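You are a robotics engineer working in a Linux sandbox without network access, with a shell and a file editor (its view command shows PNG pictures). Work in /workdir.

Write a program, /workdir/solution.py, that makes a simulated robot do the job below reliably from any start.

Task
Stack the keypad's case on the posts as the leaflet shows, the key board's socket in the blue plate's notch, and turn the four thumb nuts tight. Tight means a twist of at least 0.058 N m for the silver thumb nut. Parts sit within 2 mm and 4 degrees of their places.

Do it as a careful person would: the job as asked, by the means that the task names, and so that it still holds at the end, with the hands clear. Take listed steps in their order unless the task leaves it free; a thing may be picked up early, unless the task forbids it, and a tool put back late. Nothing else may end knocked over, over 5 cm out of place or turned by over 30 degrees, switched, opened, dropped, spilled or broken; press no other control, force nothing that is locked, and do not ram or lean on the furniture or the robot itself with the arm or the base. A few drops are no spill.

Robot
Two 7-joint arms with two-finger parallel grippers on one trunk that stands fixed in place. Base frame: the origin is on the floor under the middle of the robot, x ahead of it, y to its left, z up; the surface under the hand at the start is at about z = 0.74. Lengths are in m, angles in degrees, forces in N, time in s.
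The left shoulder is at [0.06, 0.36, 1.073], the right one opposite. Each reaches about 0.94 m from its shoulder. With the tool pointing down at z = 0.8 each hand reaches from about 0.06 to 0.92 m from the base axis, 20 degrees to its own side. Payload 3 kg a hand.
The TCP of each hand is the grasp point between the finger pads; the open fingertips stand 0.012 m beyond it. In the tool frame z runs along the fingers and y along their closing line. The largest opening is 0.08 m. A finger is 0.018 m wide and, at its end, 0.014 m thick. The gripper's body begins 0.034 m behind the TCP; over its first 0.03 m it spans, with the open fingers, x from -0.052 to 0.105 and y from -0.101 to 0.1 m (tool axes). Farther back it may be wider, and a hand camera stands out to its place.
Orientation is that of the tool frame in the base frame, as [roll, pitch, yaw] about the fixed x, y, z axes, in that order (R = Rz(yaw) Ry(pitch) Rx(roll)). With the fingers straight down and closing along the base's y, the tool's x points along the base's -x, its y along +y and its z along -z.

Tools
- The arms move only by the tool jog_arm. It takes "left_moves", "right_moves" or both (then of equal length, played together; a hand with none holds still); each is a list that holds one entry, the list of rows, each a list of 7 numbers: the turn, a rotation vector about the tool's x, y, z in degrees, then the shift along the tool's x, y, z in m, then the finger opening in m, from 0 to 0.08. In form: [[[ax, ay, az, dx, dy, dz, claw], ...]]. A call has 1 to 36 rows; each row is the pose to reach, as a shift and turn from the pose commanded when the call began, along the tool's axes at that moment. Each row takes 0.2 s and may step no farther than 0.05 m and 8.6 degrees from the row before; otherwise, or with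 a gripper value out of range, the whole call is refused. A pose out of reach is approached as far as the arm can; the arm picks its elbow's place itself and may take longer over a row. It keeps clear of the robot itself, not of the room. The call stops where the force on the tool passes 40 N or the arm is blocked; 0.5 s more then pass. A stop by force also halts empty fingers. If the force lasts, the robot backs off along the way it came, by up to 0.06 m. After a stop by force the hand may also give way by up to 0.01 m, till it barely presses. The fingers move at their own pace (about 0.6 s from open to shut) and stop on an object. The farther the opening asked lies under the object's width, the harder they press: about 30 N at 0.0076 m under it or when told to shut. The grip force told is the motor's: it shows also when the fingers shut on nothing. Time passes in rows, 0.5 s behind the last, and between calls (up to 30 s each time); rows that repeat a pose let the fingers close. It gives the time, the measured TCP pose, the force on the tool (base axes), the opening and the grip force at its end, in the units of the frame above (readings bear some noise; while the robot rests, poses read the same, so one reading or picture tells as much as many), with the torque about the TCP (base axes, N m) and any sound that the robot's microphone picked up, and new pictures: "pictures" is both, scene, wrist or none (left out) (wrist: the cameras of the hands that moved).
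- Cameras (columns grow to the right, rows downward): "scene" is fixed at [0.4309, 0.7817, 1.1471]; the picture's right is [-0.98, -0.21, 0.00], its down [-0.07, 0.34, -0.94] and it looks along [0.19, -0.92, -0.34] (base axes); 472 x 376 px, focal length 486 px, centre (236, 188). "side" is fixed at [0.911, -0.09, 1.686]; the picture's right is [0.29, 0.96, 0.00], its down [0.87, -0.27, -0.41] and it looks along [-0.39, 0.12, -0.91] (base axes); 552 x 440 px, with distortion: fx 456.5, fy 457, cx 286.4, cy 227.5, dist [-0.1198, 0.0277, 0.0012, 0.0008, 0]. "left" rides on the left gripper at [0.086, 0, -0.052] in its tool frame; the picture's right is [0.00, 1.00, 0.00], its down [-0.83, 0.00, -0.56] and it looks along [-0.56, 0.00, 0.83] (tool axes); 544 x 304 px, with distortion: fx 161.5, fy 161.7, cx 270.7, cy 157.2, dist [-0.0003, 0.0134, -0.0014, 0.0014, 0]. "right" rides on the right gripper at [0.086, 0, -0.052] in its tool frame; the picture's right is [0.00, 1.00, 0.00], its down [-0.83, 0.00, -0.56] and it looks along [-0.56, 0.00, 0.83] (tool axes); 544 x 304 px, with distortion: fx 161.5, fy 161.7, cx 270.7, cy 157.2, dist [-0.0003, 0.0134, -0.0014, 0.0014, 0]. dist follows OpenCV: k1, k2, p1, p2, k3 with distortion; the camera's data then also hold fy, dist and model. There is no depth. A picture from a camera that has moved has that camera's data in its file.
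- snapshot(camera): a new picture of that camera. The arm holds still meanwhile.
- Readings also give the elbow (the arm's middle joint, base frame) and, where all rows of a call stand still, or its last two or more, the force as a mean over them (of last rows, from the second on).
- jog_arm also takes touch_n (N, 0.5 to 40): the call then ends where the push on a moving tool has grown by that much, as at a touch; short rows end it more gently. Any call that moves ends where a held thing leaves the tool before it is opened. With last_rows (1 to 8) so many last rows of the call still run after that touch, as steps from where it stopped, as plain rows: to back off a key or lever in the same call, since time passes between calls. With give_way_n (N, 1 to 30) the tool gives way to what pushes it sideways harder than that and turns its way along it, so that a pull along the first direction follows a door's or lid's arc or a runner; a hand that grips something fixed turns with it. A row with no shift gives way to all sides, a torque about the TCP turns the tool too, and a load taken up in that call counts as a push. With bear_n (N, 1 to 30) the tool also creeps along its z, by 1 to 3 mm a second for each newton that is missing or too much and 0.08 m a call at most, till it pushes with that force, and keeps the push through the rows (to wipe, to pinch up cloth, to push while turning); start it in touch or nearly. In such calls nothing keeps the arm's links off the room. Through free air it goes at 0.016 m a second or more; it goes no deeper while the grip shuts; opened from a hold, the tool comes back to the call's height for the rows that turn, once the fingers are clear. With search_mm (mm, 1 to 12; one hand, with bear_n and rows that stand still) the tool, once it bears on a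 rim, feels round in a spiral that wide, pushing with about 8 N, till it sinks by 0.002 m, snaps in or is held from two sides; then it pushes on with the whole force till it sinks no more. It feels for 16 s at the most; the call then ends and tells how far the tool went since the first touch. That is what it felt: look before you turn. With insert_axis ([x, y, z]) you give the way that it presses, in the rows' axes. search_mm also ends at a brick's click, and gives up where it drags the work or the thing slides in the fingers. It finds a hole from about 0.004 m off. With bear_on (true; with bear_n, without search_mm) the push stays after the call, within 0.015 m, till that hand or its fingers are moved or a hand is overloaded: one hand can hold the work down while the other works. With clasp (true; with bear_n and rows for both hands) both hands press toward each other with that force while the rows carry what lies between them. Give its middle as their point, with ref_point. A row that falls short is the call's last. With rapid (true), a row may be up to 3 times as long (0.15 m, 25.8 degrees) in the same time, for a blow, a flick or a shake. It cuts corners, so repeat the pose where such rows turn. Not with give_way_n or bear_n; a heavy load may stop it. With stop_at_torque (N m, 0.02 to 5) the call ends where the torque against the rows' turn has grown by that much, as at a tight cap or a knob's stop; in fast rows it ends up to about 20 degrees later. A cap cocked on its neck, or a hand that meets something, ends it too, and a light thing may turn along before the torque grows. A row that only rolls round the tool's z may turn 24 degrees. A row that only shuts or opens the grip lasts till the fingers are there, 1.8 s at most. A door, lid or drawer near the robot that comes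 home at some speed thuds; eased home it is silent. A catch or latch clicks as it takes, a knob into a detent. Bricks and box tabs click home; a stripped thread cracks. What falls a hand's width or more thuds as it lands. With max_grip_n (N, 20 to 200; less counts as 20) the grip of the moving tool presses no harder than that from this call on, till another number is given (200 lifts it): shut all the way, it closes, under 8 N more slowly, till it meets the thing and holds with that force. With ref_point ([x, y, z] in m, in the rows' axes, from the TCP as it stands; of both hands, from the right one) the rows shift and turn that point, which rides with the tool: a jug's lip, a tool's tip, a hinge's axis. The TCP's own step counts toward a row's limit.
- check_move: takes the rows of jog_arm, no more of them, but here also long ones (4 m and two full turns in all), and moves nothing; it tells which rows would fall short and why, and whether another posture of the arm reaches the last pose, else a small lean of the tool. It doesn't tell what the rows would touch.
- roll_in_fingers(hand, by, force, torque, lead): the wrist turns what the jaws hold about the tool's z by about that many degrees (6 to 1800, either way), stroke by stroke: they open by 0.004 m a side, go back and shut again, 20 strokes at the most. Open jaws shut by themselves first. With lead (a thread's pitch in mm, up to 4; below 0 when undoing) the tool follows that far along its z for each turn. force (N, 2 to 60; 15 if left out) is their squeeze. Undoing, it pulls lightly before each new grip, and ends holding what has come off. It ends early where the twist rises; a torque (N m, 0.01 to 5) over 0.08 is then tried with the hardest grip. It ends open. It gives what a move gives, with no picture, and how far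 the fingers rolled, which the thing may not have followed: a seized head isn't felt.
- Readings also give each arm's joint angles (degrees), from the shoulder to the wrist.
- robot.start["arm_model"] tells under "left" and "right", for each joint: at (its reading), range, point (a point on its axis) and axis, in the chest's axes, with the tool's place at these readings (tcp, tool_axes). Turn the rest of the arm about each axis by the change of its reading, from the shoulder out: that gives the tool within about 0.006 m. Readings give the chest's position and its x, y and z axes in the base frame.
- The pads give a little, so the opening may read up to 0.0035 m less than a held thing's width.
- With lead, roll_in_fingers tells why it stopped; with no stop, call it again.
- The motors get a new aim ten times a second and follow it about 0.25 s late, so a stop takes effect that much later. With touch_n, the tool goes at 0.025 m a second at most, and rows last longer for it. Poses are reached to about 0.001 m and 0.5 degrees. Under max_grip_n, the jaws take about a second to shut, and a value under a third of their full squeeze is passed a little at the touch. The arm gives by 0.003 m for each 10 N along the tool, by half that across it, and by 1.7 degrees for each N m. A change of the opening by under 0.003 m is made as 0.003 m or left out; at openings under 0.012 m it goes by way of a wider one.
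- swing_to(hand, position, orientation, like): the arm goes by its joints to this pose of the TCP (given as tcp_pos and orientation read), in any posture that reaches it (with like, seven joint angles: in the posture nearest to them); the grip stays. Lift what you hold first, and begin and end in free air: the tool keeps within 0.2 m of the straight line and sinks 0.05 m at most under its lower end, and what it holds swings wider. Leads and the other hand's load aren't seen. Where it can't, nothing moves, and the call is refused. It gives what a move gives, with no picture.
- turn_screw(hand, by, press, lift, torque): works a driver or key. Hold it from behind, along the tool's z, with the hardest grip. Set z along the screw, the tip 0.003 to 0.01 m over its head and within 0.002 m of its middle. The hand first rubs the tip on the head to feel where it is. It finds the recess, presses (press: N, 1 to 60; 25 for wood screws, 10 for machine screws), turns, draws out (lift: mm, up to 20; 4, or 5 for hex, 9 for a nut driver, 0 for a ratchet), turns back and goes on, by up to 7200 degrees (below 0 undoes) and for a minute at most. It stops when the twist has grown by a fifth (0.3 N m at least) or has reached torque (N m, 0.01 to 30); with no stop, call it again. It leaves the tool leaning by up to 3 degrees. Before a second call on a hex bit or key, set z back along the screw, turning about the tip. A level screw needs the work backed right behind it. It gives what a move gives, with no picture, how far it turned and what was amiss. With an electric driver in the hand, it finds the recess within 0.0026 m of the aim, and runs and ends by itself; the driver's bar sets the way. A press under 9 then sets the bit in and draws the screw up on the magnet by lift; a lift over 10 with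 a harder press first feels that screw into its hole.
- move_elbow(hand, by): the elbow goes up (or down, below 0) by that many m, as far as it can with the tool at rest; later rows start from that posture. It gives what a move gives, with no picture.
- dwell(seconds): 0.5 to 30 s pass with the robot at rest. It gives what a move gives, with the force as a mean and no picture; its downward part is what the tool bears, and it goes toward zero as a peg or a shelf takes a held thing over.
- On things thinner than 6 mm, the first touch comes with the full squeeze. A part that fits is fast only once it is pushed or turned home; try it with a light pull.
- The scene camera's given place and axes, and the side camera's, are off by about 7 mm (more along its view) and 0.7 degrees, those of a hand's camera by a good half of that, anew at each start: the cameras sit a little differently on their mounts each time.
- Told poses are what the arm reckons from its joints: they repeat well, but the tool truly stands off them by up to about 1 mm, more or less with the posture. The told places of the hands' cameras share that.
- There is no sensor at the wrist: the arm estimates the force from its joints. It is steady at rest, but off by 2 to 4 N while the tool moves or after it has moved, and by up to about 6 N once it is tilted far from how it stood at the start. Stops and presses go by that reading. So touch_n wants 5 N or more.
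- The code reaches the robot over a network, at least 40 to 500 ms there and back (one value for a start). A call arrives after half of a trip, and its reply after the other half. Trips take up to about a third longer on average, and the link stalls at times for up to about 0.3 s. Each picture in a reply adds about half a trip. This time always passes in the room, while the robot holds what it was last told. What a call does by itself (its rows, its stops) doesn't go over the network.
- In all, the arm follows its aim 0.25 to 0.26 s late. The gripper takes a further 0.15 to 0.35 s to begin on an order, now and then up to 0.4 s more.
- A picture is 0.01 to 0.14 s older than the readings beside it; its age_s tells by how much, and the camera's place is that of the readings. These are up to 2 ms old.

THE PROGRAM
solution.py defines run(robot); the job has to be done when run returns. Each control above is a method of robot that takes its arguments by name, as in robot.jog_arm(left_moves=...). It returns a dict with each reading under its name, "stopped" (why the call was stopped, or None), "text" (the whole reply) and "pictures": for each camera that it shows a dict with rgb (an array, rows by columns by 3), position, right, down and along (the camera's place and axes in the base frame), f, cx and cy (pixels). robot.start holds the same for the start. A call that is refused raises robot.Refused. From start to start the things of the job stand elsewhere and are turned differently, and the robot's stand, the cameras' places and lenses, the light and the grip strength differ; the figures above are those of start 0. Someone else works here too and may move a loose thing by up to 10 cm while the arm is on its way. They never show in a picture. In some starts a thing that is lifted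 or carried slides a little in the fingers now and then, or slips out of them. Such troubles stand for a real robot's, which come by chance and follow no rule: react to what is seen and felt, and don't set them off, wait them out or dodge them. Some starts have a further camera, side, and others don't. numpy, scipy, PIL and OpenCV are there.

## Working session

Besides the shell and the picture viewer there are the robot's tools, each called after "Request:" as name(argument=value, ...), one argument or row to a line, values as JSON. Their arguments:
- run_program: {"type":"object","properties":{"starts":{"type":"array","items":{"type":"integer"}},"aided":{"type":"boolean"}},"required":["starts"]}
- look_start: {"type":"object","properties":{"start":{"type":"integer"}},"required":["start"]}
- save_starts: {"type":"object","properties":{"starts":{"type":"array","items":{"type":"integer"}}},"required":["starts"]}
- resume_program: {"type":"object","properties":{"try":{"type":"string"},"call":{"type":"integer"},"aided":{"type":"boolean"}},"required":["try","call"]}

Start 0 reads:
clock: 0.0
left_tcp_pos: [0.5127, 0.2808, 0.995]
left_orientation: [-180.0, 0.0, -179.9]
left_contact_force: [0.0, 0.0, 0.0]
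left_torque: [0.0, 0.0, 0.0]
left_width: 0.08
left_finger_force: 0.1
left_joint angles: [5.1, -9.1, 4.8, 141.2, 1.1, 48.0, 9.2]
left_elbow: [0.09, 0.3502, 1.398]
right_tcp_pos: [0.5362, -0.1545, 1.0276]
right_orientation: [-180.0, 0.0, -180.0]
right_contact_force: [0.0, 0.0, 0.0]
right_torque: [0.0, 0.0, 0.0]
right_width: 0.08
right_finger_force: 0.0
right_joint angles: [19.0, -2.2, 4.3, 127.9, 0.2, 54.2, 23.2]
right_elbow: [0.1252, -0.3309, 1.392]
chest position: [-0.0001, 0.0001, 1.0729]
chest axes: [[1.0, 0.0004, 0.0], [-0.0004, 1.0, 0.0], [0.0, 0.0, 1.0]]
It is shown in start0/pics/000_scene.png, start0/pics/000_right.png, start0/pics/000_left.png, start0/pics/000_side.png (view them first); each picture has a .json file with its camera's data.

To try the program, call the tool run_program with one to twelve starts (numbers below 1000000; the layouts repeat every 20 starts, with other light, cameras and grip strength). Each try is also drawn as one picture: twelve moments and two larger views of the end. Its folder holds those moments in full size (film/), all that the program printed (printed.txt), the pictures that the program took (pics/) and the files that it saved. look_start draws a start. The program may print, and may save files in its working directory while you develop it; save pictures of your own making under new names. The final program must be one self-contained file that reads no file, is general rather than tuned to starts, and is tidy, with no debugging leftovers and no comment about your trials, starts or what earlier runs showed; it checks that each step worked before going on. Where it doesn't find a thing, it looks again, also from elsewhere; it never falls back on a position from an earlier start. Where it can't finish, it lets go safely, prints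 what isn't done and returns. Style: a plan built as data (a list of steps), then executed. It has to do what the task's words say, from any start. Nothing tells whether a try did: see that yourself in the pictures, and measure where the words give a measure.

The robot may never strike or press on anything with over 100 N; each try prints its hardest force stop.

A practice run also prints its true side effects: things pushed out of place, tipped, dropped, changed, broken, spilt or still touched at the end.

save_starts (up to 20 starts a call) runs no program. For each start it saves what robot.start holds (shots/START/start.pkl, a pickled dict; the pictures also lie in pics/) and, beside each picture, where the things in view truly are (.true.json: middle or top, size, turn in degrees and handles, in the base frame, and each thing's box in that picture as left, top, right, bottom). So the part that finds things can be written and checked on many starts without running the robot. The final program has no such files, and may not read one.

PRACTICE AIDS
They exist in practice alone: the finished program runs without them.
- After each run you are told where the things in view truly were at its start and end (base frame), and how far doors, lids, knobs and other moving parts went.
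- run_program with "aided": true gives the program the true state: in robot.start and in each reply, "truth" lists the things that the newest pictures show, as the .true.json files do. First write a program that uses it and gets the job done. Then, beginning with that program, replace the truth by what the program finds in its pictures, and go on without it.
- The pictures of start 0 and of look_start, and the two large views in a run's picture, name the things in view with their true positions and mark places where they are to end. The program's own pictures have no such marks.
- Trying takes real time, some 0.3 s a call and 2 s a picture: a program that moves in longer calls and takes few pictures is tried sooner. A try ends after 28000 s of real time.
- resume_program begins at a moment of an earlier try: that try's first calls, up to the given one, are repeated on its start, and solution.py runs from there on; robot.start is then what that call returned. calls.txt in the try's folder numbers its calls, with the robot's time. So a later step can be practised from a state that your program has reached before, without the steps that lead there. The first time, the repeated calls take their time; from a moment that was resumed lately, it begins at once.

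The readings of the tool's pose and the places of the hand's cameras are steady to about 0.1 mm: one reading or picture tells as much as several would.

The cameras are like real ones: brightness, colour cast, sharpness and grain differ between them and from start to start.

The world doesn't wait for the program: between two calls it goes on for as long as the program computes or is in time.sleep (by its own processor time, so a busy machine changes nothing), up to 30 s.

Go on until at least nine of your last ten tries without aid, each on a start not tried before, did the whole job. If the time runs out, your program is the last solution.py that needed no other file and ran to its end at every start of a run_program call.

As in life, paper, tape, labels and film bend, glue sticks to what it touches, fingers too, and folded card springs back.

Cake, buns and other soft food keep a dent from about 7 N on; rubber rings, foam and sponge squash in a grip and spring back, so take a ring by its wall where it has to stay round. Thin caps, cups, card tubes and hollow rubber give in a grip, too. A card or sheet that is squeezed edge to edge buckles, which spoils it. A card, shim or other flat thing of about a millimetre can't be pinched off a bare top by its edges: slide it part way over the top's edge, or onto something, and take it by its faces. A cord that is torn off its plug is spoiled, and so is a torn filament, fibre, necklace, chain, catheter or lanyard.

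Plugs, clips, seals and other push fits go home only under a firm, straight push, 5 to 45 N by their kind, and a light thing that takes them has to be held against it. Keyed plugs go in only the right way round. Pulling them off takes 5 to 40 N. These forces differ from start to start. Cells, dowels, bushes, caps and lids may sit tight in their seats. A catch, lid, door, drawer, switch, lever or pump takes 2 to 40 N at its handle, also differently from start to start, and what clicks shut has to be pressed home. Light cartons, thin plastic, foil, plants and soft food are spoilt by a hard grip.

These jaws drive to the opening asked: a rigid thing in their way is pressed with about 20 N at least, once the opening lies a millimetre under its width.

```bash
cd /workdir; ls -laR . | head -60; cat start0/pics/*.json; nproc; free -g; python3 -c "import cv2, scipy, numpy; print(cv2.__version__, scipy.__version__, numpy.__version__)"
```

```text
.:
total 16
drwxr-xr-x  4 agent agent 4096 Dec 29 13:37 .
drwxr-xr-x 22 root  root  4096 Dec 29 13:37 ..
drwxr-xr-x  2 agent agent 4096 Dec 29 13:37 pics
drwxr-xr-x  3 agent agent 4096 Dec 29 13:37 start0

./pics:
total 8
drwxr-xr-x 2 agent agent 4096 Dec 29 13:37 .
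drwxr-xr-x 4 agent agent 4096 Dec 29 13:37 ..

./start0:
total 12
drwxr-xr-x 3 agent agent 4096 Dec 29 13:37 .
drwxr-xr-x 4 agent agent 4096 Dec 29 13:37 ..
drwxr-xr-x 2 agent agent 4096 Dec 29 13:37 pics

./start0/pics:
total 1052
drwxr-xr-x 2 agent agent   4096 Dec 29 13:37 .
drwxr-xr-x 3 agent agent   4096 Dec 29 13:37 ..
-rw-r--r-- 1 agent agent    272 Jan  1  1970 000_left.json
-rw-r--r-- 1 agent agent 227397 Jan  1  1970 000_left.png
-rw-r--r-- 1 agent agent    276 Jan  1  1970 000_right.json
-rw-r--r-- 1 agent agent 213759 Jan  1  1970 000_right.png
-rw-r--r-- 1 agent agent    197 Jan  1  1970 000_scene.json
-rw-r--r-- 1 agent agent 256915 Jan  1  1970 000_scene.png
-rw-r--r-- 1 agent agent    271 Jan  1  1970 000_side.json
-rw-r--r-- 1 agent agent 347290 Jan  1  1970 000_side.png
{"position": [0.426, 0.2813, 1.0466], "right": [-0.0015, 1.0, -0.0009], "down": [0.8272, 0.0017, 0.562], "along": [0.562, 0.0001, -0.8272], "f": 161.5, "cx": 270.7, "cy": 157.2, "fy": 161.7, "dist": [-0.0003, 0.0134, -0.0014, 0.0014, 0], "model": "radial", "age_s": 0.032}{"position": [0.4497, -0.1547, 1.0792], "right": [-0.0011, 1.0, -0.0005], "down": [0.8266, 0.0012, 0.5627], "along": [0.5627, 0.0002, -0.8266], "f": 161.5, "cx": 270.7, "cy": 157.2, "fy": 161.7, "dist": [-0.0003, 0.0134, -0.0014, 0.0014, 0], "model": "radial", "age_s": 0.019}{"position": [0.4309, 0.7817, 1.1471], "right": [-0.9784, -0.2068, 0.0], "down": [-0.071, 0.3357, -0.9393], "along": [0.1942, -0.919, -0.3431], "f": 485.9, "cx": 236.0, "cy": 188.0, "age_s": 0.105}{"position": [0.911, -0.09, 1.686], "right": [0.2903, 0.9569, 0.0], "down": [0.874, -0.2652, -0.4072], "along": [-0.3897, 0.1182, -0.9133], "f": 456.5, "cx": 286.4, "cy": 227.5, "fy": 457.0, "dist": [-0.1198, 0.0277, 0.0012, 0.0008, 0], "model": "radial", "age_s":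 0.062}2
               total        used        free      shared  buff/cache   available
Mem:               3           0           3           0           0           3
Swap:              0           0           0
4.12.0 1.16.1 2.3.5
```

View /workdir/start0/pics/000_scene.png

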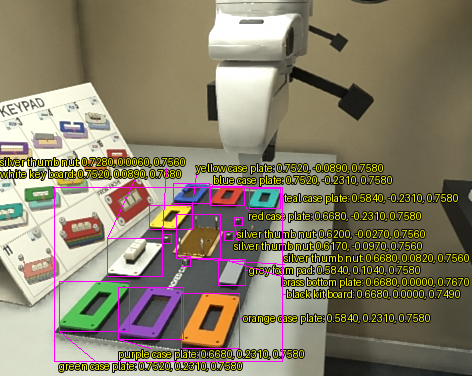

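View /workdir/start0/pics/000_right.png

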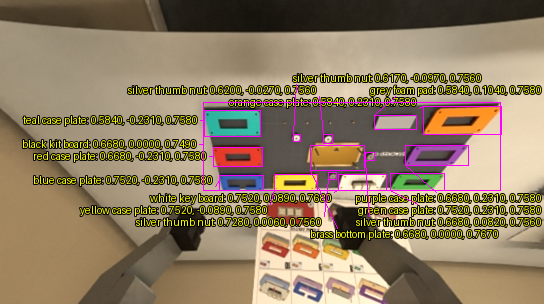

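View /workdir/start0/pics/000_left.png

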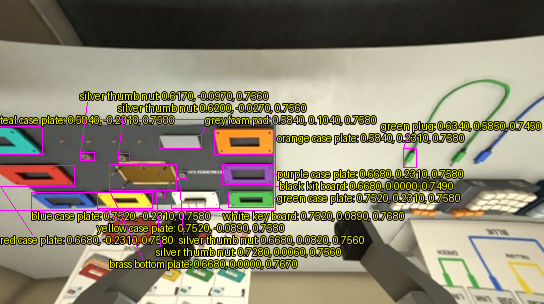

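View /workdir/start0/pics/000_side.png

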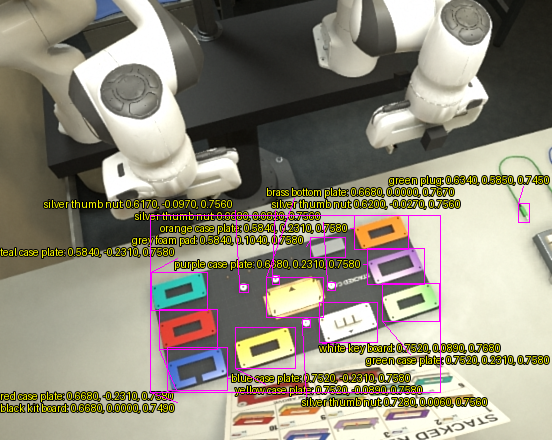

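Request:
save_starts(
  starts=[0,1,2,3,4,5,6,7,8,9,10,11,12,13,14,15,16,17,18,19],
)

```text
shots/0: start.pkl, pics/000_scene.true.json, pics/000_right.true.json, pics/000_left.true.json, pics/000_side.true.json
shots/1: start.pkl, pics/000_scene.true.json, pics/000_right.true.json, pics/000_left.true.json, pics/000_side.true.json
shots/2: start.pkl, pics/000_scene.true.json, pics/000_right.true.json, pics/000_left.true.json, pics/000_side.true.json
shots/3: start.pkl, pics/000_scene.true.json, pics/000_right.true.json, pics/000_left.true.json, pics/000_side.true.json
shots/4: start.pkl, pics/000_scene.true.json, pics/000_right.true.json, pics/000_left.true.json, pics/000_side.true.json
shots/5: start.pkl, pics/000_scene.true.json, pics/000_right.true.json, pics/000_left.true.json, pics/000_side.true.json
shots/6: start.pkl, pics/000_scene.true.json, pics/000_right.true.json, pics/000_left.true.json, pics/000_side.true.json
shots/7: start.pkl, pics/000_scene.true.json, pics/000_right.true.json, pics/000_left.true.json, pics/000_side.true.json
shots/8: start.pkl, pics/000_scene.true.json, pics/000_right.true.json, pics/000_left.true.json, pics/000_side.true.json
shots/9: start.pkl, pics/000_scene.true.json, pics/000_right.true.json, pics/000_left.true.json, pics/000_side.true.json
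shots/10: start.pkl, pics/000_scene.true.json, pics/000_right.true.json, pics/000_left.true.json, pics/000_side.true.json
shots/11: start.pkl, pics/000_scene.true.json, pics/000_right.true.json, pics/000_left.true.json, pics/000_side.true.json
shots/12: start.pkl, pics/000_scene.true.json, pics/000_right.true.json, pics/000_left.true.json, pics/000_side.true.json
shots/13: start.pkl, pics/000_scene.true.json, pics/000_right.true.json, pics/000_left.true.json, pics/000_side.true.json
shots/14: start.pkl, pics/000_scene.true.json, pics/000_right.true.json, pics/000_left.true.json, pics/000_side.true.json
shots/15: start.pkl, pics/000_scene.true.json, pics/000_right.true.json, pics/000_left.true.json, pics/000_side.true.json
shots/16: start.pkl, pics/000_scene.true.json, pics/000_right.true.json, pics/000_left.true.json, pics/000_side.true.json
shots/17: start.pkl, pics/000_scene.true.json, pics/000_right.true.json, pics/000_left.true.json, pics/000_side.true.json
shots/18: start.pkl, pics/000_scene.true.json, pics/000_right.true.json, pics/000_left.true.json, pics/000_side.true.json
shots/19: start.pkl, pics/000_scene.true.json, pics/000_right.true.json, pics/000_left.true.json, pics/000_side.true.json
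```

```bash
cd /workdir; ls shots/0 shots/0/pics; cat shots/0/pics/000_side.true.json; python3 -c "
import pickle
d=pickle.load(open('shots/0/start.pkl','rb'))
for k,v in d.items():
    if k=='pictures':
        for c,p in v.items(): print(c,{a:(b if a!='rgb' else b.shape) for a,b in p.items()})
    else: print(k,':',v)
"
```

```text
shots/0:
pics
start.pkl

shots/0/pics:
000_left.json
000_left.png
000_left.true.json
000_right.json
000_right.png
000_right.true.json
000_scene.json
000_scene.png
000_scene.true.json
000_side.json
000_side.png
000_side.true.json
{"time_s": 0.0, "things": [{"name": "purple case plate", "centre": [0.668, 0.231, 0.758], "size": [0.112, 0.054, 0.003], "yaw": -90.0, "tilt": 0, "foot_top_z": [0.757, 0.76], "box": [367, 248, 424, 284]}, {"name": "blue case plate", "centre": [0.752, -0.231, 0.758], "size": [0.112, 0.054, 0.003], "yaw": -90.0, "tilt": 0, "foot_top_z": [0.757, 0.76], "box": [167, 347, 227, 390]}, {"name": "white key board", "centre": [0.752, 0.089, 0.768], "size": [0.112, 0.054, 0.026], "yaw": -90.0, "tilt": 0, "foot_top_z": [0.754, 0.781], "box": [319, 302, 377, 342]}, {"name": "teal case plate", "centre": [0.584, -0.231, 0.758], "size": [0.112, 0.054, 0.003], "yaw": -90.0, "tilt": 0, "foot_top_z": [0.757, 0.76], "box": [151, 272, 207, 310]}, {"name": "green case plate", "centre": [0.752, 0.231, 0.758], "size": [0.112, 0.054, 0.003], "yaw": -90.0, "tilt": 0, "foot_top_z": [0.757, 0.76], "box": [382, 283, 439, 321]}, {"name": "yellow case plate", "centre": [0.752, -0.089, 0.758], "size": [0.112, 0.054, 0.003], "yaw": -90.0, "tilt": 0, "foot_top_z": [0.757, 0.76], "box": [235, 327, 295, 368]}, {"name": "orange case plate", "centre": [0.584, 0.231, 0.758], "size": [0.112, 0.054, 0.003], "yaw": -90.0, "tilt": 0, "foot_top_z": [0.757, 0.76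], "box": [354, 215, 408, 249]}, {"name": "red case plate", "centre": [0.668, -0.231, 0.758], "size": [0.112, 0.054, 0.003], "yaw": -90.0, "tilt": 0, "foot_top_z": [0.757, 0.76], "box": [159, 309, 217, 349]}, {"name": "grey foam pad", "centre": [0.584, 0.104, 0.758], "size": [0.073, 0.027, 0.003], "yaw": -90.0, "tilt": 0, "foot_top_z": [0.757, 0.76], "box": [310, 237, 345, 257]}, {"name": "silver thumb nut", "centre": [0.668, 0.082, 0.756], "size": [0.016, 0.016, 0.013], "yaw": 20.0, "tilt": 0, "foot_top_z": [0.75, 0.763], "box": [327, 282, 335, 290]}, {"name": "silver thumb nut", "centre": [0.62, -0.027, 0.756], "size": [0.016, 0.016, 0.013], "yaw": -92.0, "tilt": 0, "foot_top_z": [0.75, 0.763], "box": [272, 275, 279, 284]}, {"name": "silver thumb nut", "centre": [0.617, -0.097, 0.756], "size": [0.016, 0.016, 0.013], "yaw": -152.0, "tilt": 0, "foot_top_z": [0.75, 0.763], "box": [239, 284, 248, 292]}, {"name": "silver thumb nut", "centre": [0.728, 0.006, 0.756], "size": [0.016, 0.016, 0.013], "yaw": 136.0, "tilt": 0, "foot_top_z": [0.75, 0.763], "box": [302, 319, 310, 327]}, {"name": "brass bottom plate", "centre": [0.668, 0.0, 0.767], "size": [0.112, 0.054, 0.035], "yaw": -90.0, "tilt": 0, "foot_top_z": [0.75, 0.785], "box": [266, 277, 323, 317]}, {"name": "black kit board", "centre": [0.668, 0.0, 0.749], "size": [0.58, 0.23, 0.018], "yaw": -90.0, "tilt": 0, "foot_top_z": [0.74, 0.758], "box": [150, 215, 440, 392]}, {"name": "green plug", "centre": [0.634, 0.585, 0.745], "size": [0.01, 0.01, 0.049], "yaw": -90.0, "tilt": 90, "foot_top_z": [0.74, 0.75], "box": [518, 203, 529, 222]}]}stopped : None
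text : clock: 0.0
left_tcp_pos: [0.5127, 0.2808, 0.995]
left_orientation: [-180.0, 0.0, -179.9]
left_contact_force: [0.0, 0.0, 0.0]
left_torque: [0.0, 0.0, 0.0]
left_width: 0.08
left_finger_force: 0.1
left_joint angles: [5.1, -9.1, 4.8, 141.2, 1.1, 48.0, 9.2]
left_elbow: [0.09, 0.3502, 1.398]
right_tcp_pos: [0.5362, -0.1545, 1.0276]
right_orientation: [-180.0, 0.0, -180.0]
right_contact_force: [0.0, 0.0, 0.0]
right_torque: [0.0, 0.0, 0.0]
right_width: 0.08
right_finger_force: 0.0
right_joint angles: [19.0, -2.2, 4.3, 127.9, 0.2, 54.2, 23.2]
right_elbow: [0.1252, -0.3309, 1.392]
chest position: [-0.0001, 0.0001, 1.0729]
chest axes: [[1.0, 0.0004, 0.0], [-0.0004, 1.0, 0.0], [0.0, 0.0, 1.0]]
clock : 0.0
left_tcp_pos : [0.5127, 0.2808, 0.995]
left_orientation : [-180.0, 0.0, -179.9]
left_contact_force : [0.0, 0.0, 0.0]
left_torque : [0.0, 0.0, 0.0]
left_width : 0.08
left_finger_force : 0.1
left_joint angles : [5.1, -9.1, 4.8, 141.2, 1.1, 48.0, 9.2]
left_elbow : [0.09, 0.3502, 1.398]
right_tcp_pos : [0.5362, -0.1545, 1.0276]
right_orientation : [-180.0, 0.0, -180.0]
right_contact_force : [0.0, 0.0, 0.0]
right_torque : [0.0, 0.0, 0.0]
right_width : 0.08
right_finger_force : 0.0
right_joint angles : [19.0, -2.2, 4.3, 127.9, 0.2, 54.2, 23.2]
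right_elbow : [0.1252, -0.3309, 1.392]
chest position : [-0.0001, 0.0001, 1.0729]
chest axes : [[1.0, 0.0004, 0.0], [-0.0004, 1.0, 0.0], [0.0, 0.0, 1.0]]
scene {'position': array([0.4309, 0.7817, 1.1471]), 'right': array([-0.9784, -0.2068,  0.    ]), 'down': array([-0.071 ,  0.3357, -0.9393]), 'along': array([ 0.1942, -0.919 , -0.3431]), 'f': 485.9, 'cx': 236.0, 'cy': 188.0, 'age_s': 0.105, 'rgb': (376, 472, 3)}
right {'position': array([ 0.4497, -0.1547,  1.0792]), 'right': array([-1.1e-03,  1.0e+00, -5.0e-04]), 'down': array([0.8266, 0.0012, 0.5627]), 'along': array([ 5.627e-01,  2.000e-04, -8.266e-01]), 'f': 161.5, 'cx': 270.7, 'cy': 157.2, 'fy': 161.7, 'dist': array([-0.0003,  0.0134, -0.0014,  0.0014,  0.    ]), 'model': 'radial', 'age_s': 0.019, 'rgb': (304, 544, 3)}
left {'position': array([0.426 , 0.2813, 1.0466]), 'right': array([-1.5e-03,  1.0e+00, -9.0e-04]), 'down': array([0.8272, 0.0017, 0.562 ]), 'along': array([ 5.620e-01,  1.000e-04, -8.272e-01]), 'f': 161.5, 'cx': 270.7, 'cy': 157.2, 'fy': 161.7, 'dist': array([-0.0003,  0.0134, -0.0014,  0.0014,  0.    ]), 'model': 'radial', 'age_s': 0.032, 'rgb': (304, 544, 3)}
side {'position': array([ 0.911, -0.09 ,  1.686]), 'right': array([0.2903, 0.9569, 0.    ]), 'down': array([ 0.874 , -0.2652, -0.4072]), 'along': array([-0.3897,  0.1182, -0.9133]), 'f': 456.5, 'cx': 286.4, 'cy': 227.5, 'fy': 457.0, 'dist': array([-0.1198,  0.0277,  0.0012,  0.0008,  0.    ]), 'model': 'radial', 'age_s': 0.062, 'rgb': (440, 552, 3)}
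arm_model : {'left': {'at': [5.15, -9.13, 4.79, 141.18, 1.06, 47.95, 9.2], 'range': [[-164.0, 164.0], [-99.0, 99.0], [-164.0, 164.0], [6.0, 174.0], [-164.0, 164.0], [-33.0, 179.0], [-209.0, 119.0]], 'point': [[0.06, 0.36, 0.0], [0.06, 0.36, 0.0], [0.0101, 0.3645, 0.312], [0.0903, 0.3504, 0.325], [0.426, 0.2946, 0.129], [0.426, 0.2946, 0.129], [0.5128, 0.2805, 0.0219]], 'axis': [[0.0, 0.0, -1.0], [0.0897, 0.996, 0.0], [0.1581, -0.0142, -0.9873], [0.1715, 0.9851, 0.0132], [-0.7328, 0.1185, 0.67], [0.1593, 0.9872, -0.0004], [0.0004, 0.0004, 1.0]], 'slides': [False, False, False, False, False, False, False], 'tcp': [0.5128, 0.2805, -0.0781], 'tool_axes': [[-1.0, -0.0007, 0.0004], [-0.0007, 1.0, -0.0004], [-0.0004, -0.0004, -1.0]]}, 'right': {'at': [19.02, -2.16, 4.29, 127.91, 0.2, 54.21, 23.18], 'range': [[-164.0, 164.0], [-99.0, 99.0], [-164.0, 164.0], [6.0, 174.0], [-164.0, 164.0], [-33.0, 179.0], [-209.0, 119.0]], 'point': [[0.06, -0.36, 0.0], [0.06, -0.36, 0.0], [0.0488, -0.3639, 0.3158], [0.1245, -0.3312, 0.3189], [0.4551, -0.1893, 0.1614], [0.4551, -0.1893, 0.1614], [0.536, -0.1546, 0.0545]], 'axis': [[0.0, 0.0, 1.0], [-0.3259, 0.9454, 0.0], [-0.0356, -0.0123, 0.9993], [-0.3957, 0.9184, -0.0028], [0.7459, 0.3196, -0.5844], [-0.3939, 0.9192, 0.0], [0.0005, 0.0002, -1.0]], 'slides': [False, False, False, False, False, False, False], 'tcp': [0.5361, -0.1546, -0.0455], 'tool_axes': [[-1.0, -0.0002, -0.0005], [-0.0002, 1.0, 0.0002], [0.0005, 0.0002, -1.0]]}}
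```

```bash
cd /workdir; mkdir -p tmp; cat > tmp/sheet.py <<'E'
import pickle,cv2,numpy as np,json,glob
def load(s): return pickle.load(open(f'shots/{s}/start.pkl','rb'))
for s in range(20):
    d=load(s)
    print('==',s,d['left_tcp_pos'],d['left_orientation'],d['right_tcp_pos'],d['right_orientation'],d['chest position'],d['chest axes'][0])
    for c,p in d['pictures'].items(): print('   ',c,p['rgb'].shape,np.round(p['position'],3),np.round(p['along'],2),p['f'],p.get('dist'))
E
python3 tmp/sheet.py
```

```text
== 0 [0.5127, 0.2808, 0.995] [-180.0, 0.0, -179.9] [0.5362, -0.1545, 1.0276] [-180.0, 0.0, -180.0] [-0.0001, 0.0001, 1.0729] [1.0, 0.0004, 0.0]
    scene (376, 472, 3) [0.431 0.782 1.147] [ 0.19 -0.92 -0.34] 485.9 None
    right (304, 544, 3) [ 0.45  -0.155  1.079] [ 0.56  0.   -0.83] 161.5 [-0.0003  0.0134 -0.0014  0.0014  0.    ]
    left (304, 544, 3) [0.426 0.281 1.047] [ 0.56  0.   -0.83] 161.5 [-0.0003  0.0134 -0.0014  0.0014  0.    ]
    side (440, 552, 3) [ 0.911 -0.09   1.686] [-0.39  0.12 -0.91] 456.5 [-0.1198  0.0277  0.0012  0.0008  0.    ]
== 1 [0.5829, 0.2662, 0.9922] [180.0, 0.0, -180.0] [0.5823, -0.1981, 1.0593] [-180.0, 0.0, -180.0] [0.0, 0.0001, 1.0731] [1.0, 0.0004, 0.0]
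    scene (376, 472, 3) [0.134 0.757 1.057] [ 0.42 -0.88 -0.21] 516.5 None
    right (304, 544, 3) [ 0.496 -0.198  1.111] [ 0.56 -0.   -0.83] 161.5 [-0.0003  0.0134 -0.0014  0.0014  0.    ]
    left (304, 544, 3) [0.496 0.266 1.044] [ 0.56  0.   -0.83] 161.5 [-0.0003  0.0134 -0.0014  0.0014  0.    ]
    side (440, 552, 3) [0.329 0.003 1.752] [ 0.14 -0.04 -0.99] 457.2 [-0.1198  0.0277  0.0012  0.0008  0.    ]
== 2 [0.5895, 0.2669, 1.0177] [-180.0, 0.0, -180.0] [0.5199, -0.1792, 1.0597] [180.0, 0.0, -180.0] [0.0001, -0.0002, 1.073] [1.0, 0.0, 0.0]
    scene (376, 472, 3) [0.371 0.725 1.178] [ 0.3  -0.88 -0.38] 516.5 None
    right (304, 544, 3) [ 0.434 -0.179  1.112] [ 0.56 -0.   -0.83] 161.5 [-0.0003  0.0134 -0.0014  0.0014  0.    ]
    left (304, 544, 3) [0.503 0.266 1.069] [ 0.56 -0.   -0.83] 161.5 [-0.0003  0.0134 -0.0014  0.0014  0.    ]
    side (440, 552, 3) [0.451 0.082 1.743] [ 0.2  -0.1  -0.97] 444.6 [-0.1198  0.0277  0.0012  0.0008  0.    ]
== 3 [0.5029, 0.468, 1.0297] [180.0, 0.0, 180.0] [0.5462, -0.094, 1.0096] [-180.0, 0.0, -180.0] [-0.0, 0.0, 1.0731] [1.0, 0.0, 0.0]
    scene (376, 472, 3) [0.021 0.681 1.227] [ 0.65 -0.65 -0.38] 504.9 None
    right (304, 544, 3) [ 0.46  -0.094  1.061] [ 0.56  0.   -0.83] 161.5 [-0.0003  0.0134 -0.0014  0.0014  0.    ]
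    left (304, 544, 3) [0.416 0.467 1.081] [ 0.56  0.   -0.83] 161.5 [-0.0003  0.0134 -0.0014  0.0014  0.    ]
    side (440, 552, 3) [0.454 0.096 1.772] [ 0.2   0.01 -0.98] 547.2 [-0.1198  0.0277  0.0012  0.0008  0.    ]
== 4 [0.5823, 0.2285, 1.0425] [-180.0, 0.0, -179.9] [0.5534, -0.349, 0.9924] [180.0, 0.0, 180.0] [0.0001, 0.0, 1.0729] [1.0, 0.0004, 0.0]
    scene (376, 472, 3) [0.231 0.641 1.141] [ 0.45 -0.83 -0.33] 516.5 None
    right (304, 544, 3) [ 0.467 -0.349  1.044] [ 0.56 -0.   -0.83] 161.5 [-0.0003  0.0134 -0.0014  0.0014  0.    ]
    left (304, 544, 3) [0.496 0.228 1.094] [ 0.56 -0.   -0.83] 161.5 [-0.0003  0.0134 -0.0014  0.0014  0.    ]
    side (440, 552, 3) [ 0.476 -0.13   1.764] [ 0.18  0.09 -0.98] 511.5 [-0.1198  0.0277  0.0012  0.0008  0.    ]
== 5 [0.5166, 0.2356, 1.028] [180.0, 0.0, -179.9] [0.5842, -0.2508, 1.0491] [-179.9, 0.1, 180.0] [-0.0, 0.0001, 1.073] [1.0, 0.0004, 0.0]
    scene (376, 472, 3) [0.514 0.756 1.063] [ 0.13 -0.96 -0.23] 510.0 None
    right (304, 544, 3) [ 0.498 -0.251  1.101] [ 0.56  0.   -0.83] 161.5 [-0.0003  0.0134 -0.0014  0.0014  0.    ]
    left (304, 544, 3) [0.431 0.236 1.08 ] [ 0.56  0.   -0.83] 161.5 [-0.0003  0.0134 -0.0014  0.0014  0.    ]
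    side (440, 552, 3) [0.423 0.184 1.689] [ 0.23 -0.33 -0.92] 518.0 [-0.1198  0.0277  0.0012  0.0008  0.    ]
== 6 [0.5922, 0.2228, 1.0855] [180.0, 0.0, -180.0] [0.5567, -0.2745, 1.0845] [-180.0, 0.0, 180.0] [0.0, -0.0001, 1.073] [1.0, 0.0, 0.0]
    scene (376, 472, 3) [0.295 0.79  1.073] [ 0.22 -0.94 -0.25] 516.5 None
    right (304, 544, 3) [ 0.47  -0.275  1.136] [ 0.56 -0.   -0.83] 161.5 [-0.0003  0.0134 -0.0014  0.0014  0.    ]
    left (304, 544, 3) [0.506 0.223 1.137] [ 0.56 -0.   -0.83] 161.5 [-0.0003  0.0134 -0.0014  0.0014  0.    ]
    side (440, 552, 3) [ 0.269 -0.023  1.728] [ 0.21  0.07 -0.98] 457.7 [-0.1198  0.0277  0.0012  0.0008  0.    ]
== 7 [0.6062, 0.251, 1.0566] [179.9, 0.0, 179.9] [0.5823, -0.1461, 1.0816] [180.0, 0.0, -179.9] [-0.0, 0.0002, 1.0731] [1.0, 0.0004, 0.0]
    scene (376, 472, 3) [0.174 0.708 1.177] [ 0.42 -0.83 -0.37] 506.2 None
    right (304, 544, 3) [ 0.496 -0.146  1.133] [ 0.56  0.   -0.83] 161.5 [-0.0003  0.0134 -0.0014  0.0014  0.    ]
    left (304, 544, 3) [0.519 0.251 1.108] [ 0.56  0.   -0.83] 161.5 [-0.0003  0.0134 -0.0014  0.0014  0.    ]
    side (440, 552, 3) [0.275 0.048 1.719] [ 0.24 -0.09 -0.97] 460.1 [-0.1198  0.0277  0.0012  0.0008  0.    ]
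== 8 [0.6007, 0.2477, 1.0214] [-180.0, 0.0, -179.9] [0.5085, -0.1969, 0.9861] [-180.0, -0.1, 179.9] [0.0001, -0.0001, 1.0729] [1.0, 0.0004, 0.0]
    scene (376, 472, 3) [0.03  0.532 1.22 ] [ 0.69 -0.6  -0.4 ] 516.5 None
    right (304, 544, 3) [ 0.422 -0.197  1.038] [ 0.56 -0.   -0.83] 161.5 [-0.0003  0.0134 -0.0014  0.0014  0.    ]
    left (304, 544, 3) [0.514 0.247 1.073] [ 0.56  0.   -0.83] 161.5 [-0.0003  0.0134 -0.0014  0.0014  0.    ]
    side (440, 552, 3) [ 0.453 -0.016  1.744] [ 0.16  0.03 -0.99] 489.0 [-0.1198  0.0277  0.0012  0.0008  0.    ]
== 9 [0.5968, 0.3014, 0.9949] [-180.0, 0.0, -180.0] [0.5153, -0.1802, 1.0594] [180.0, 0.0, -180.0] [0.0, -0.0001, 1.0729] [1.0, 0.0, 0.0]
    scene (376, 472, 3) [0.136 0.727 1.144] [ 0.42 -0.85 -0.33] 500.5 None
    right (304, 544, 3) [ 0.429 -0.18   1.111] [ 0.56  0.   -0.83] 161.5 [-0.0003  0.0134 -0.0014  0.0014  0.    ]
    left (304, 544, 3) [0.511 0.302 1.046] [ 0.56 -0.   -0.83] 161.5 [-0.0003  0.0134 -0.0014  0.0014  0.    ]
    side (440, 552, 3) [0.307 0.07  1.734] [ 0.15 -0.11 -0.98] 429.9 [-0.1198  0.0277  0.0012  0.0008  0.    ]
== 10 [0.59, 0.2487, 1.0306] [180.0, 0.0, -180.0] [0.5515, -0.2434, 1.0855] [-180.0, 0.0, -180.0] [0.0001, -0.0, 1.073] [1.0, 0.0, 0.0]
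    scene (376, 472, 3) [0.39  0.776 1.057] [ 0.32 -0.91 -0.25] 516.5 None
    right (304, 544, 3) [ 0.465 -0.243  1.137] [ 0.56  0.   -0.83] 161.5 [-0.0003  0.0134 -0.0014  0.0014  0.    ]
    left (304, 544, 3) [0.504 0.249 1.082] [ 0.56  0.   -0.83] 161.5 [-0.0003  0.0134 -0.0014  0.0014  0.    ]
    side (440, 552, 3) [ 0.367 -0.044  1.704] [ 0.28  0.08 -0.96] 450.6 [-0.1198  0.0277  0.0012  0.0008  0.    ]
== 11 [0.5314, 0.3069, 0.9987] [-180.0, 0.0, 179.9] [0.6604, -0.2132, 1.0243] [-180.0, 0.0, -180.0] [-0.0001, -0.0001, 1.073] [1.0, 0.0004, 0.0]
    scene (376, 472, 3) [0.267 0.795 1.067] [ 0.46 -0.85 -0.25] 479.2 None
    right (304, 544, 3) [ 0.574 -0.213  1.076] [ 0.56  0.   -0.83] 161.5 [-0.0003  0.0134 -0.0014  0.0014  0.    ]
    left (304, 544, 3) [0.445 0.306 1.05 ] [ 0.56 -0.   -0.83] 161.5 [-0.0003  0.0134 -0.0014  0.0014  0.    ]
    side (440, 552, 3) [0.44  0.055 1.747] [ 0.22 -0.02 -0.98] 547.2 [-0.1198  0.0277  0.0012  0.0008  0.    ]
== 12 [0.5227, 0.2334, 1.0841] [-180.0, -0.1, -179.8] [0.5164, -0.2067, 1.0167] [-180.0, 0.0, -180.0] [0.0, 0.0, 1.0729] [1.0, 0.0, 0.0]
    scene (376, 472, 3) [0.085 0.693 1.054] [ 0.48 -0.85 -0.21] 516.5 None
    right (304, 544, 3) [ 0.43  -0.206  1.069] [ 0.56 -0.   -0.83] 161.5 [-0.0003  0.0134 -0.0014  0.0014  0.    ]
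    left (304, 544, 3) [0.436 0.232 1.136] [ 0.56  0.   -0.83] 161.5 [-0.0003  0.0134 -0.0014  0.0014  0.    ]
    side (440, 552, 3) [0.232 0.094 1.722] [ 0.16 -0.2  -0.97] 413.3 [-0.1198  0.0277  0.0012  0.0008  0.    ]
== 13 [0.6406, 0.2167, 1.0771] [180.0, -0.1, 180.0] [0.4813, -0.1925, 1.0549] [180.0, 0.0, -180.0] [0.0001, -0.0002, 1.0731] [1.0, 0.0, 0.0]
    scene (376, 472, 3) [0.318 0.688 1.23 ] [ 0.29 -0.85 -0.44] 482.9 None
    right (304, 544, 3) [ 0.395 -0.192  1.106] [ 0.56 -0.   -0.83] 161.5 [-0.0003  0.0134 -0.0014  0.0014  0.    ]
    left (304, 544, 3) [0.555 0.216 1.129] [ 0.56  0.   -0.83] 161.5 [-0.0003  0.0134 -0.0014  0.0014  0.    ]
    side (440, 552, 3) [ 0.378 -0.034  1.741] [ 0.21  0.04 -0.98] 527.9 [-0.1198  0.0277  0.0012  0.0008  0.    ]
== 14 [0.5615, 0.2303, 1.0438] [180.0, 0.0, -180.0] [0.5926, -0.2134, 1.0604] [180.0, 0.0, -179.9] [0.0001, 0.0, 1.0729] [1.0, 0.0004, 0.0]
    scene (376, 472, 3) [0.104 0.694 1.075] [ 0.45 -0.86 -0.24] 516.5 None
    right (304, 544, 3) [ 0.507 -0.214  1.112] [ 0.56  0.   -0.83] 161.5 [-0.0003  0.0134 -0.0014  0.0014  0.    ]
    left (304, 544, 3) [0.474 0.23  1.095] [ 0.56 -0.   -0.83] 161.5 [-0.0003  0.0134 -0.0014  0.0014  0.    ]
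    side (440, 552, 3) [ 0.247 -0.01   1.736] [ 0.12 -0.05 -0.99] 490.8 [-0.1198  0.0277  0.0012  0.0008  0.    ]
== 15 [0.5142, 0.2743, 1.0945] [179.9, 0.2, -179.9] [0.5467, -0.1749, 1.0663] [-180.0, 0.0, -180.0] [-0.0, 0.0, 1.0729] [1.0, 0.0004, 0.0]
    scene (376, 472, 3) [0.374 0.803 1.115] [ 0.34 -0.89 -0.3 ] 506.1 None
    right (304, 544, 3) [ 0.46  -0.175  1.118] [ 0.56 -0.   -0.83] 161.5 [-0.0003  0.0134 -0.0014  0.0014  0.    ]
    left (304, 544, 3) [0.427 0.275 1.146] [ 0.56  0.   -0.83] 161.5 [-0.0003  0.0134 -0.0014  0.0014  0.    ]
    side (440, 552, 3) [0.475 0.029 1.739] [ 0.18  0.02 -0.98] 500.3 [-0.1198  0.0277  0.0012  0.0008  0.    ]
== 16 [0.5056, 0.2182, 1.0272] [180.0, 0.0, -179.9] [0.5365, -0.2288, 1.0118] [179.9, 0.1, 180.0] [0.0001, -0.0, 1.0729] [1.0, 0.0004, 0.0]
    scene (376, 472, 3) [0.031 0.656 1.065] [ 0.67 -0.7  -0.24] 516.5 None
    right (304, 544, 3) [ 0.45  -0.229  1.064] [ 0.56  0.   -0.83] 161.5 [-0.0003  0.0134 -0.0014  0.0014  0.    ]
    left (304, 544, 3) [0.419 0.218 1.079] [ 0.56  0.   -0.83] 161.5 [-0.0003  0.0134 -0.0014  0.0014  0.    ]
    side (440, 552, 3) [0.64  0.011 1.755] [-0.14 -0.   -0.99] 479.6 [-0.1198  0.0277  0.0012  0.0008  0.    ]
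== 17 [0.5684, 0.2075, 1.0336] [-180.0, 0.0, -180.0] [0.5388, -0.2887, 0.9972] [180.0, 0.0, -179.9] [0.0, -0.0, 1.073] [1.0, 0.0, 0.0]
    scene (376, 472, 3) [0.176 0.598 1.158] [ 0.47 -0.82 -0.34] 512.9 None
    right (304, 544, 3) [ 0.452 -0.289  1.049] [ 0.56  0.   -0.83] 161.5 [-0.0003  0.0134 -0.0014  0.0014  0.    ]
    left (304, 544, 3) [0.482 0.208 1.086] [ 0.56  0.   -0.83] 161.5 [-0.0003  0.0134 -0.0014  0.0014  0.    ]
    side (440, 552, 3) [ 0.914 -0.126  1.69 ] [-0.38  0.06 -0.92] 463.6 [-0.1198  0.0277  0.0012  0.0008  0.    ]
== 18 [0.5468, 0.2333, 1.0354] [-180.0, 0.0, 180.0] [0.5031, -0.2087, 1.0621] [180.0, 0.0, -179.9] [-0.0001, -0.0, 1.073] [1.0, 0.0004, 0.0]
    scene (376, 472, 3) [ 0.042 -0.567  1.199] [ 0.63  0.67 -0.38] 453.9 None
    right (304, 544, 3) [ 0.417 -0.209  1.114] [ 0.56  0.   -0.83] 161.5 [-0.0003  0.0134 -0.0014  0.0014  0.    ]
    left (304, 544, 3) [0.46  0.232 1.087] [ 0.56  0.   -0.83] 161.5 [-0.0003  0.0134 -0.0014  0.0014  0.    ]
    side (440, 552, 3) [ 0.353 -0.056  1.722] [ 0.31  0.14 -0.94] 521.5 [-0.1198  0.0277  0.0012  0.0008  0.    ]
== 19 [0.5921, 0.2536, 1.0593] [-180.0, 0.0, -179.9] [0.5757, -0.2314, 1.0797] [180.0, 0.0, -179.9] [0.0001, -0.0001, 1.073] [1.0, 0.0004, 0.0]
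    scene (376, 472, 3) [0.421 0.777 1.197] [ 0.11 -0.9  -0.42] 505.9 None
    right (304, 544, 3) [ 0.49  -0.231  1.132] [ 0.56  0.   -0.83] 161.5 [-0.0003  0.0134 -0.0014  0.0014  0.    ]
    left (304, 544, 3) [0.506 0.253 1.111] [ 0.56  0.   -0.83] 161.5 [-0.0003  0.0134 -0.0014  0.0014  0.    ]
    side (440, 552, 3) [0.231 0.017 1.702] [ 0.34 -0.03 -0.94] 525.1 [-0.1198  0.0277  0.0012  0.0008  0.    ]
```

```bash
cd /workdir; cat > tmp/truths.py <<'E'
import json,glob
for s in range(20):
    T={}
    for f in glob.glob(f'shots/{s}/pics/*.true.json'):
        for t in json.load(open(f))['things']:
            T[(t['name'],tuple(t['centre']))]=t
    print('==',s)
    print('; '.join(f"{k[0].replace(' case plate','')} {t['centre']} {t['yaw']}"+(f" {t['size']}" if ('case' not in k[0] and 'nut' not in k[0]) else '') for k,t in sorted(T.items())))
E
python3 tmp/truths.py | head -24
```

```text
== 0
black kit board [0.668, 0.0, 0.749] -90.0 [0.58, 0.23, 0.018]; blue [0.752, -0.231, 0.758] -90.0; brass bottom plate [0.668, 0.0, 0.767] -90.0 [0.112, 0.054, 0.035]; green [0.752, 0.231, 0.758] -90.0; green plug [0.634, 0.585, 0.745] -90.0 [0.01, 0.01, 0.049]; grey foam pad [0.584, 0.104, 0.758] -90.0 [0.073, 0.027, 0.003]; orange [0.584, 0.231, 0.758] -90.0; purple [0.668, 0.231, 0.758] -90.0; red [0.668, -0.231, 0.758] -90.0; silver thumb nut [0.617, -0.097, 0.756] -152.0; silver thumb nut [0.62, -0.027, 0.756] -92.0; silver thumb nut [0.668, 0.082, 0.756] 20.0; silver thumb nut [0.728, 0.006, 0.756] 136.0; teal [0.584, -0.231, 0.758] -90.0; white key board [0.752, 0.089, 0.768] -90.0 [0.112, 0.054, 0.026]; yellow [0.752, -0.089, 0.758] -90.0
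== 1
black kit board [0.568, 0.0, 0.749] -90.0 [0.58, 0.23, 0.018]; blue [0.652, -0.231, 0.758] -90.0; brass bottom plate [0.568, 0.0, 0.767] -90.0 [0.112, 0.054, 0.035]; green [0.652, 0.231, 0.758] -90.0; grey foam pad [0.484, 0.104, 0.758] -90.0 [0.073, 0.027, 0.003]; leaflet [0.814, 0.053, 0.873] -89.0 [0.42, 0.193, 0.265]; orange [0.484, 0.231, 0.758] -90.0; purple [0.568, 0.231, 0.758] -90.0; red [0.568, -0.231, 0.758] -90.0; silver thumb nut [0.421, -0.144, 0.748] 18.0; silver thumb nut [0.465, -0.013, 0.756] -46.0; silver thumb nut [0.469, -0.099, 0.756] -4.0; silver thumb nut [0.517, -0.025, 0.756] 38.0; teal [0.484, -0.231, 0.758] -90.0; white key board [0.661, 0.1, 0.768] 78.0 [0.112, 0.054, 0.026]; yellow [0.652, -0.089, 0.758] -90.0
== 2
black kit board [0.718, -0.05, 0.749] -90.0 [0.58, 0.23, 0.018]; blue [0.802, -0.281, 0.758] -90.0; brass bottom plate [0.718, -0.05, 0.767] -90.0 [0.112, 0.054, 0.035]; green [0.802, 0.181, 0.758] -90.0; green plug [0.684, 0.535, 0.745] -90.0 [0.01, 0.01, 0.049]; grey foam pad [0.634, 0.054, 0.758] -90.0 [0.073, 0.027, 0.003]; orange [0.634, 0.181, 0.758] -90.0; purple [0.718, 0.181, 0.758] -90.0; red [0.718, -0.281, 0.758] -90.0; silver thumb nut [0.611, -0.013, 0.756] 68.0; silver thumb nut [0.652, -0.006, 0.756] -110.0; silver thumb nut [0.679, -0.168, 0.756] 130.0; silver thumb nut [0.724, 0.036, 0.756] -88.0; teal [0.634, -0.281, 0.758] -90.0; white key board [0.802, 0.039, 0.768] -90.0 [0.112, 0.054, 0.026]; yellow [0.802, -0.139, 0.758] -90.0
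== 3Traceback (most recent call last):
  File "/workdir/tmp/truths.py", line 8, in <module>
    print('; '.join(f"{k[0].replace(' case plate','')} {t['centre']} {t['yaw']}"+(f" {t['size']}" if ('case' not in k[0] and 'nut' not in k[0]) else '') for k,t in sorted(T.items())))
          ~~~~~~~~~^^^^^^^^^^^^^^^^^^^^^^^^^^^^^^^^^^^^^^^^^^^^^^^^^^^^^^^^^^^^^^^^^^^^^^^^^^^^^^^^^^^^^^^^^^^^^^^^^^^^^^^^^^^^^^^^^^^^^^^^^^^^^^^^^^^^^^^^^^^^^^^^^^^^^^^^^^^^^^^^^^^
  File "/workdir/tmp/truths.py", line 8, in <genexpr>
    print('; '.join(f"{k[0].replace(' case plate','')} {t['centre']} {t['yaw']}"+(f" {t['size']}" if ('case' not in k[0] and 'nut' not in k[0]) else '') for k,t in sorted(T.items())))
                                                                      ~^^^^^^^
KeyError: 'yaw'
```

```bash
cd /workdir; cat > tmp/truths.py <<'E'
import json,glob,numpy as np
for s in range(20):
    T={}
    for f in glob.glob(f'shots/{s}/pics/*.true.json'):
        for t in json.load(open(f))['things']:
            T[(t['name'],tuple(t['centre']))]=t
    b=[t for k,t in T.items() if k[0]=='black kit board'][0]
    c=np.array(b['centre'])
    print('==',s,b['centre'],b['yaw'],end=' ')
    o=[]
    for k,t in sorted(T.items()):
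        if k[0]=='black kit board': continue
        d=np.round((np.array(t['centre'])-c)*1000).astype(int)
        o.append(f"{k[0].replace(' case plate','').replace('silver thumb ','').replace(' bottom plate','').replace('white ','').replace('grey ','')}({d[0]},{d[1]},{d[2]})"+(f"{t.get('yaw')}" if 'nut' not in k[0] and t.get('yaw')!=-90 else '')+(f" T{t['tilt']}" if t.get('tilt') else ''))
    print(' '.join(o))
E
python3 tmp/truths.py
```

```text
== 0 [0.668, 0.0, 0.749] -90.0 blue(84,-231,9) brass(0,0,18) green(84,231,9) green plug(-34,585,-4) T90 foam pad(-84,104,9) orange(-84,231,9) purple(0,231,9) red(0,-231,9) nut(-51,-97,7) nut(-48,-27,7) nut(0,82,7) nut(60,6,7) teal(-84,-231,9) key board(84,89,19) yellow(84,-89,9)
== 1 [0.568, 0.0, 0.749] -90.0 blue(84,-231,9) brass(0,0,18) green(84,231,9) foam pad(-84,104,9) leaflet(246,53,124)-89.0 orange(-84,231,9) purple(0,231,9) red(0,-231,9) nut(-147,-144,-1) T51 nut(-103,-13,7) nut(-99,-99,7) nut(-51,-25,7) teal(-84,-231,9) key board(93,100,19)78.0 yellow(84,-89,9)
== 2 [0.718, -0.05, 0.749] -90.0 blue(84,-231,9) brass(0,0,18) green(84,231,9) green plug(-34,585,-4) T90 foam pad(-84,104,9) orange(-84,231,9) purple(0,231,9) red(0,-231,9) nut(-107,37,7) nut(-66,44,7) nut(-39,-118,7) nut(6,86,7) teal(-84,-231,9) key board(84,89,19) yellow(84,-89,9)
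== 3 [0.718, 0.1, 0.749] -90.0 blue(84,-231,9) brass(0,0,18) green cable(-130,635,-6)None green(84,231,9) foam pad(-84,104,9) orange(-84,231,9) purple(0,231,9) red(0,-231,9) nut(-132,118,-1) T90 nut(-60,-30,7) nut(-48,86,7) nut(-46,-108,7) teal(-84,-231,9) key board(40,114,16)178.0 T5 yellow(84,-89,9)
== 4 [0.718, -0.1, 0.749] -90.0 blue(84,-231,9) brass(0,0,18) green(84,231,9) green plug(-34,585,-4) T90 foam pad(-84,104,9) orange(-84,231,9) purple(0,231,9) red(0,-231,9) nut(-104,-7,7) nut(-94,-80,7) nut(-15,99,7) nut(-7,-97,7) teal(-84,-231,9) key board(84,89,19) yellow(84,-89,9)
== 5 [0.718, -0.05, 0.749] -90.0 blue(84,-231,9) brass(0,0,18) green(84,231,9) green plug(-34,585,-4) T90 foam pad(-84,104,9) orange(-84,231,9) purple(0,231,9) red(0,-231,9) nut(-138,49,-3) T180 nut(-125,-1,-3) nut(-37,80,7) nut(-36,121,7) teal(-84,-231,9) key board(49,132,17)179.0 T5 yellow(84,-89,9)
== 6 [0.568, 0.0, 0.749] -90.0 blue(84,-231,9) brass(0,0,18) green(84,231,9) foam pad(-84,104,9) leaflet(255,-57,124)-96.0 orange(-84,231,9) purple(0,231,9) red(0,-231,9) nut(-56,-46,7) nut(-23,89,7) nut(-22,-133,7) nut(-15,-98,7) teal(-84,-231,9) key board(84,89,19) yellow(84,-89,9)
== 7 [0.618, 0.0, 0.749] -90.0 blue(84,-231,9) brass(0,0,18) green(84,231,9) foam pad(-84,104,9) leaflet(250,3,124)-94.0 orange(-84,231,9) purple(0,231,9) red(0,-231,9) nut(-84,-28,7) nut(-30,96,7) nut(1,-101,7) nut(24,99,7) teal(-84,-231,9) key board(84,89,19) yellow(84,-89,9)
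== 8 [0.668, 0.0, 0.749] -90.0 blue(84,-231,9) brass(0,0,18) green(84,231,9) foam pad(-84,104,9) leaflet(269,54,124)-86.0 orange(-84,231,9) purple(0,231,9) red(0,-231,9) nut(-84,-28,7) nut(-84,7,7) nut(-38,-121,7) nut(4,-116,7) teal(-84,-231,9) key board(38,118,16)6.0 T5 yellow(84,-89,9)
== 9 [0.568, 0.0, 0.749] -90.0 blue(84,-231,9) brass(0,0,18) green(84,231,9) foam pad(-84,104,9) leaflet(255,75,124)-84.0 orange(-84,231,9) purple(0,231,9) red(0,-231,9) nut(-144,12,-3) T180 nut(-110,-102,7) nut(-44,95,7) nut(-33,153,7) teal(-84,-231,9) key board(84,89,19) yellow(84,-89,9)
== 10 [0.718, 0.0, 0.749] -90.0 blue(84,-231,9) brass(0,0,18) green(84,231,9) foam pad(-84,104,9) orange(-84,231,9) purple(0,231,9) red(0,-231,9) nut(-141,-15,-3) T180 nut(-84,-28,7) nut(-19,95,7) nut(102,10,7) teal(-84,-231,9) key board(125,106,10)96.0 T19 yellow(84,-89,9)
== 11 [0.718, 0.05, 0.749] -90.0 blue(84,-231,9) brass(0,0,18) green(84,231,9) green plug(-34,585,-4) T90 foam pad(-84,104,9) orange(-84,231,9) purple(0,231,9) red(0,-231,9) nut(-107,46,7) nut(-84,-28,7) nut(-54,-120,7) nut(-43,87,7) teal(-84,-231,9) key board(84,89,19) yellow(84,-89,9)
== 12 [0.518, -0.05, 0.749] -90.0 blue(84,-231,9) brass(0,0,18) green(84,231,9) foam pad(-84,104,9) leaflet(269,-26,124)-88.0 orange(-84,231,9) purple(0,231,9) red(0,-231,9) nut(-94,-20,7) nut(-4,131,7) nut(13,-136,7) nut(24,87,7) teal(-84,-231,9) key board(125,88,10)90.0 T19 yellow(84,-89,9)
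== 13 [0.618, -0.05, 0.749] -90.0 blue(84,-231,9) brass(0,0,18) green(84,231,9) foam pad(-84,104,9) leaflet(257,50,124)-96.0 orange(-84,231,9) purple(0,231,9) red(0,-231,9) nut(-98,44,7) nut(-52,-79,7) nut(-42,99,7) nut(8,-111,7) teal(-84,-231,9) key board(84,89,19) yellow(84,-89,9)
== 14 [0.518, -0.05, 0.749] -90.0 blue(84,-231,9) brass(0,0,18) green(84,231,9) foam pad(-84,104,9) leaflet(266,25,124)-91.0 orange(-84,231,9) purple(0,231,9) red(0,-231,9) nut(-84,-28,7) nut(-28,109,7) nut(-13,-136,7) nut(2,-88,7) teal(-84,-231,9) key board(93,59,18)66.0 T6 yellow(84,-89,9)
== 15 [0.718, 0.05, 0.749] -90.0 blue(84,-231,9) brass(0,0,18) green(84,231,9) foam pad(-84,104,9) orange(-84,231,9) purple(0,231,9) red(0,-231,9) nut(-95,34,7) nut(-84,-28,7) nut(-61,-147,7) nut(-55,-87,7) teal(-84,-231,9) key board(84,89,19) yellow(84,-89,9)
== 16 [0.618, 0.0, 0.749] -90.0 blue(84,-231,9) brass(0,0,18) green(84,231,9) foam pad(-84,104,9) orange(-84,231,9) purple(0,231,9) red(0,-231,9) nut(-105,40,7) nut(-73,-5,7) nut(-62,-70,7) nut(26,-131,7) teal(-84,-231,9) key board(84,89,19) yellow(84,-89,9)
== 17 [0.668, -0.1, 0.749] -90.0 blue(84,-231,9) brass(0,0,18) green(84,231,9) green plug(-34,585,-4) T90 foam pad(-84,104,9) orange(-84,231,9) purple(0,231,9) red(0,-231,9) nut(-144,-61,-3) T180 nut(-14,82,7) nut(-7,118,7) nut(22,-126,7) teal(-84,-231,9) key board(84,89,19) yellow(84,-89,9)
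== 18 [0.668, 0.0, 0.749] -90.0 blue(84,-231,9) brass(0,0,18) green(84,231,9) foam pad(-84,104,9) orange(-84,231,9) purple(0,231,9) red(0,-231,9) nut(-125,-90,-3) nut(-99,-11,7) nut(-53,-2,7) nut(14,-96,7) teal(-84,-231,9) key board(42,109,16)166.0 T4 yellow(84,-89,9)
== 19 [0.618, 0.0, 0.749] -90.0 blue(84,-231,9) brass(0,0,18) green(84,231,9) foam pad(-84,104,9) leaflet(260,-63,124)-92.0 orange(-84,231,9) purple(0,231,9) red(0,-231,9) nut(-114,-29,7) nut(-71,26,7) nut(-54,-96,7) nut(-30,108,7) teal(-84,-231,9) key board(84,89,19) yellow(84,-89,9)
```

```bash
cd /workdir; cat > tmp/sheet2.py <<'E'
import pickle,cv2,numpy as np,sys
def load(s): return pickle.load(open(f'shots/{s}/start.pkl','rb'))
ims=[load(s)['pictures']['scene']['rgb'] for s in range(12)]
im=np.vstack([np.hstack(ims[i*4:i*4+4]) for i in range(3)])
cv2.imwrite('tmp/a.png',im[...,::-1])
E
python3 tmp/sheet2.py
```

```text
(no output)
```

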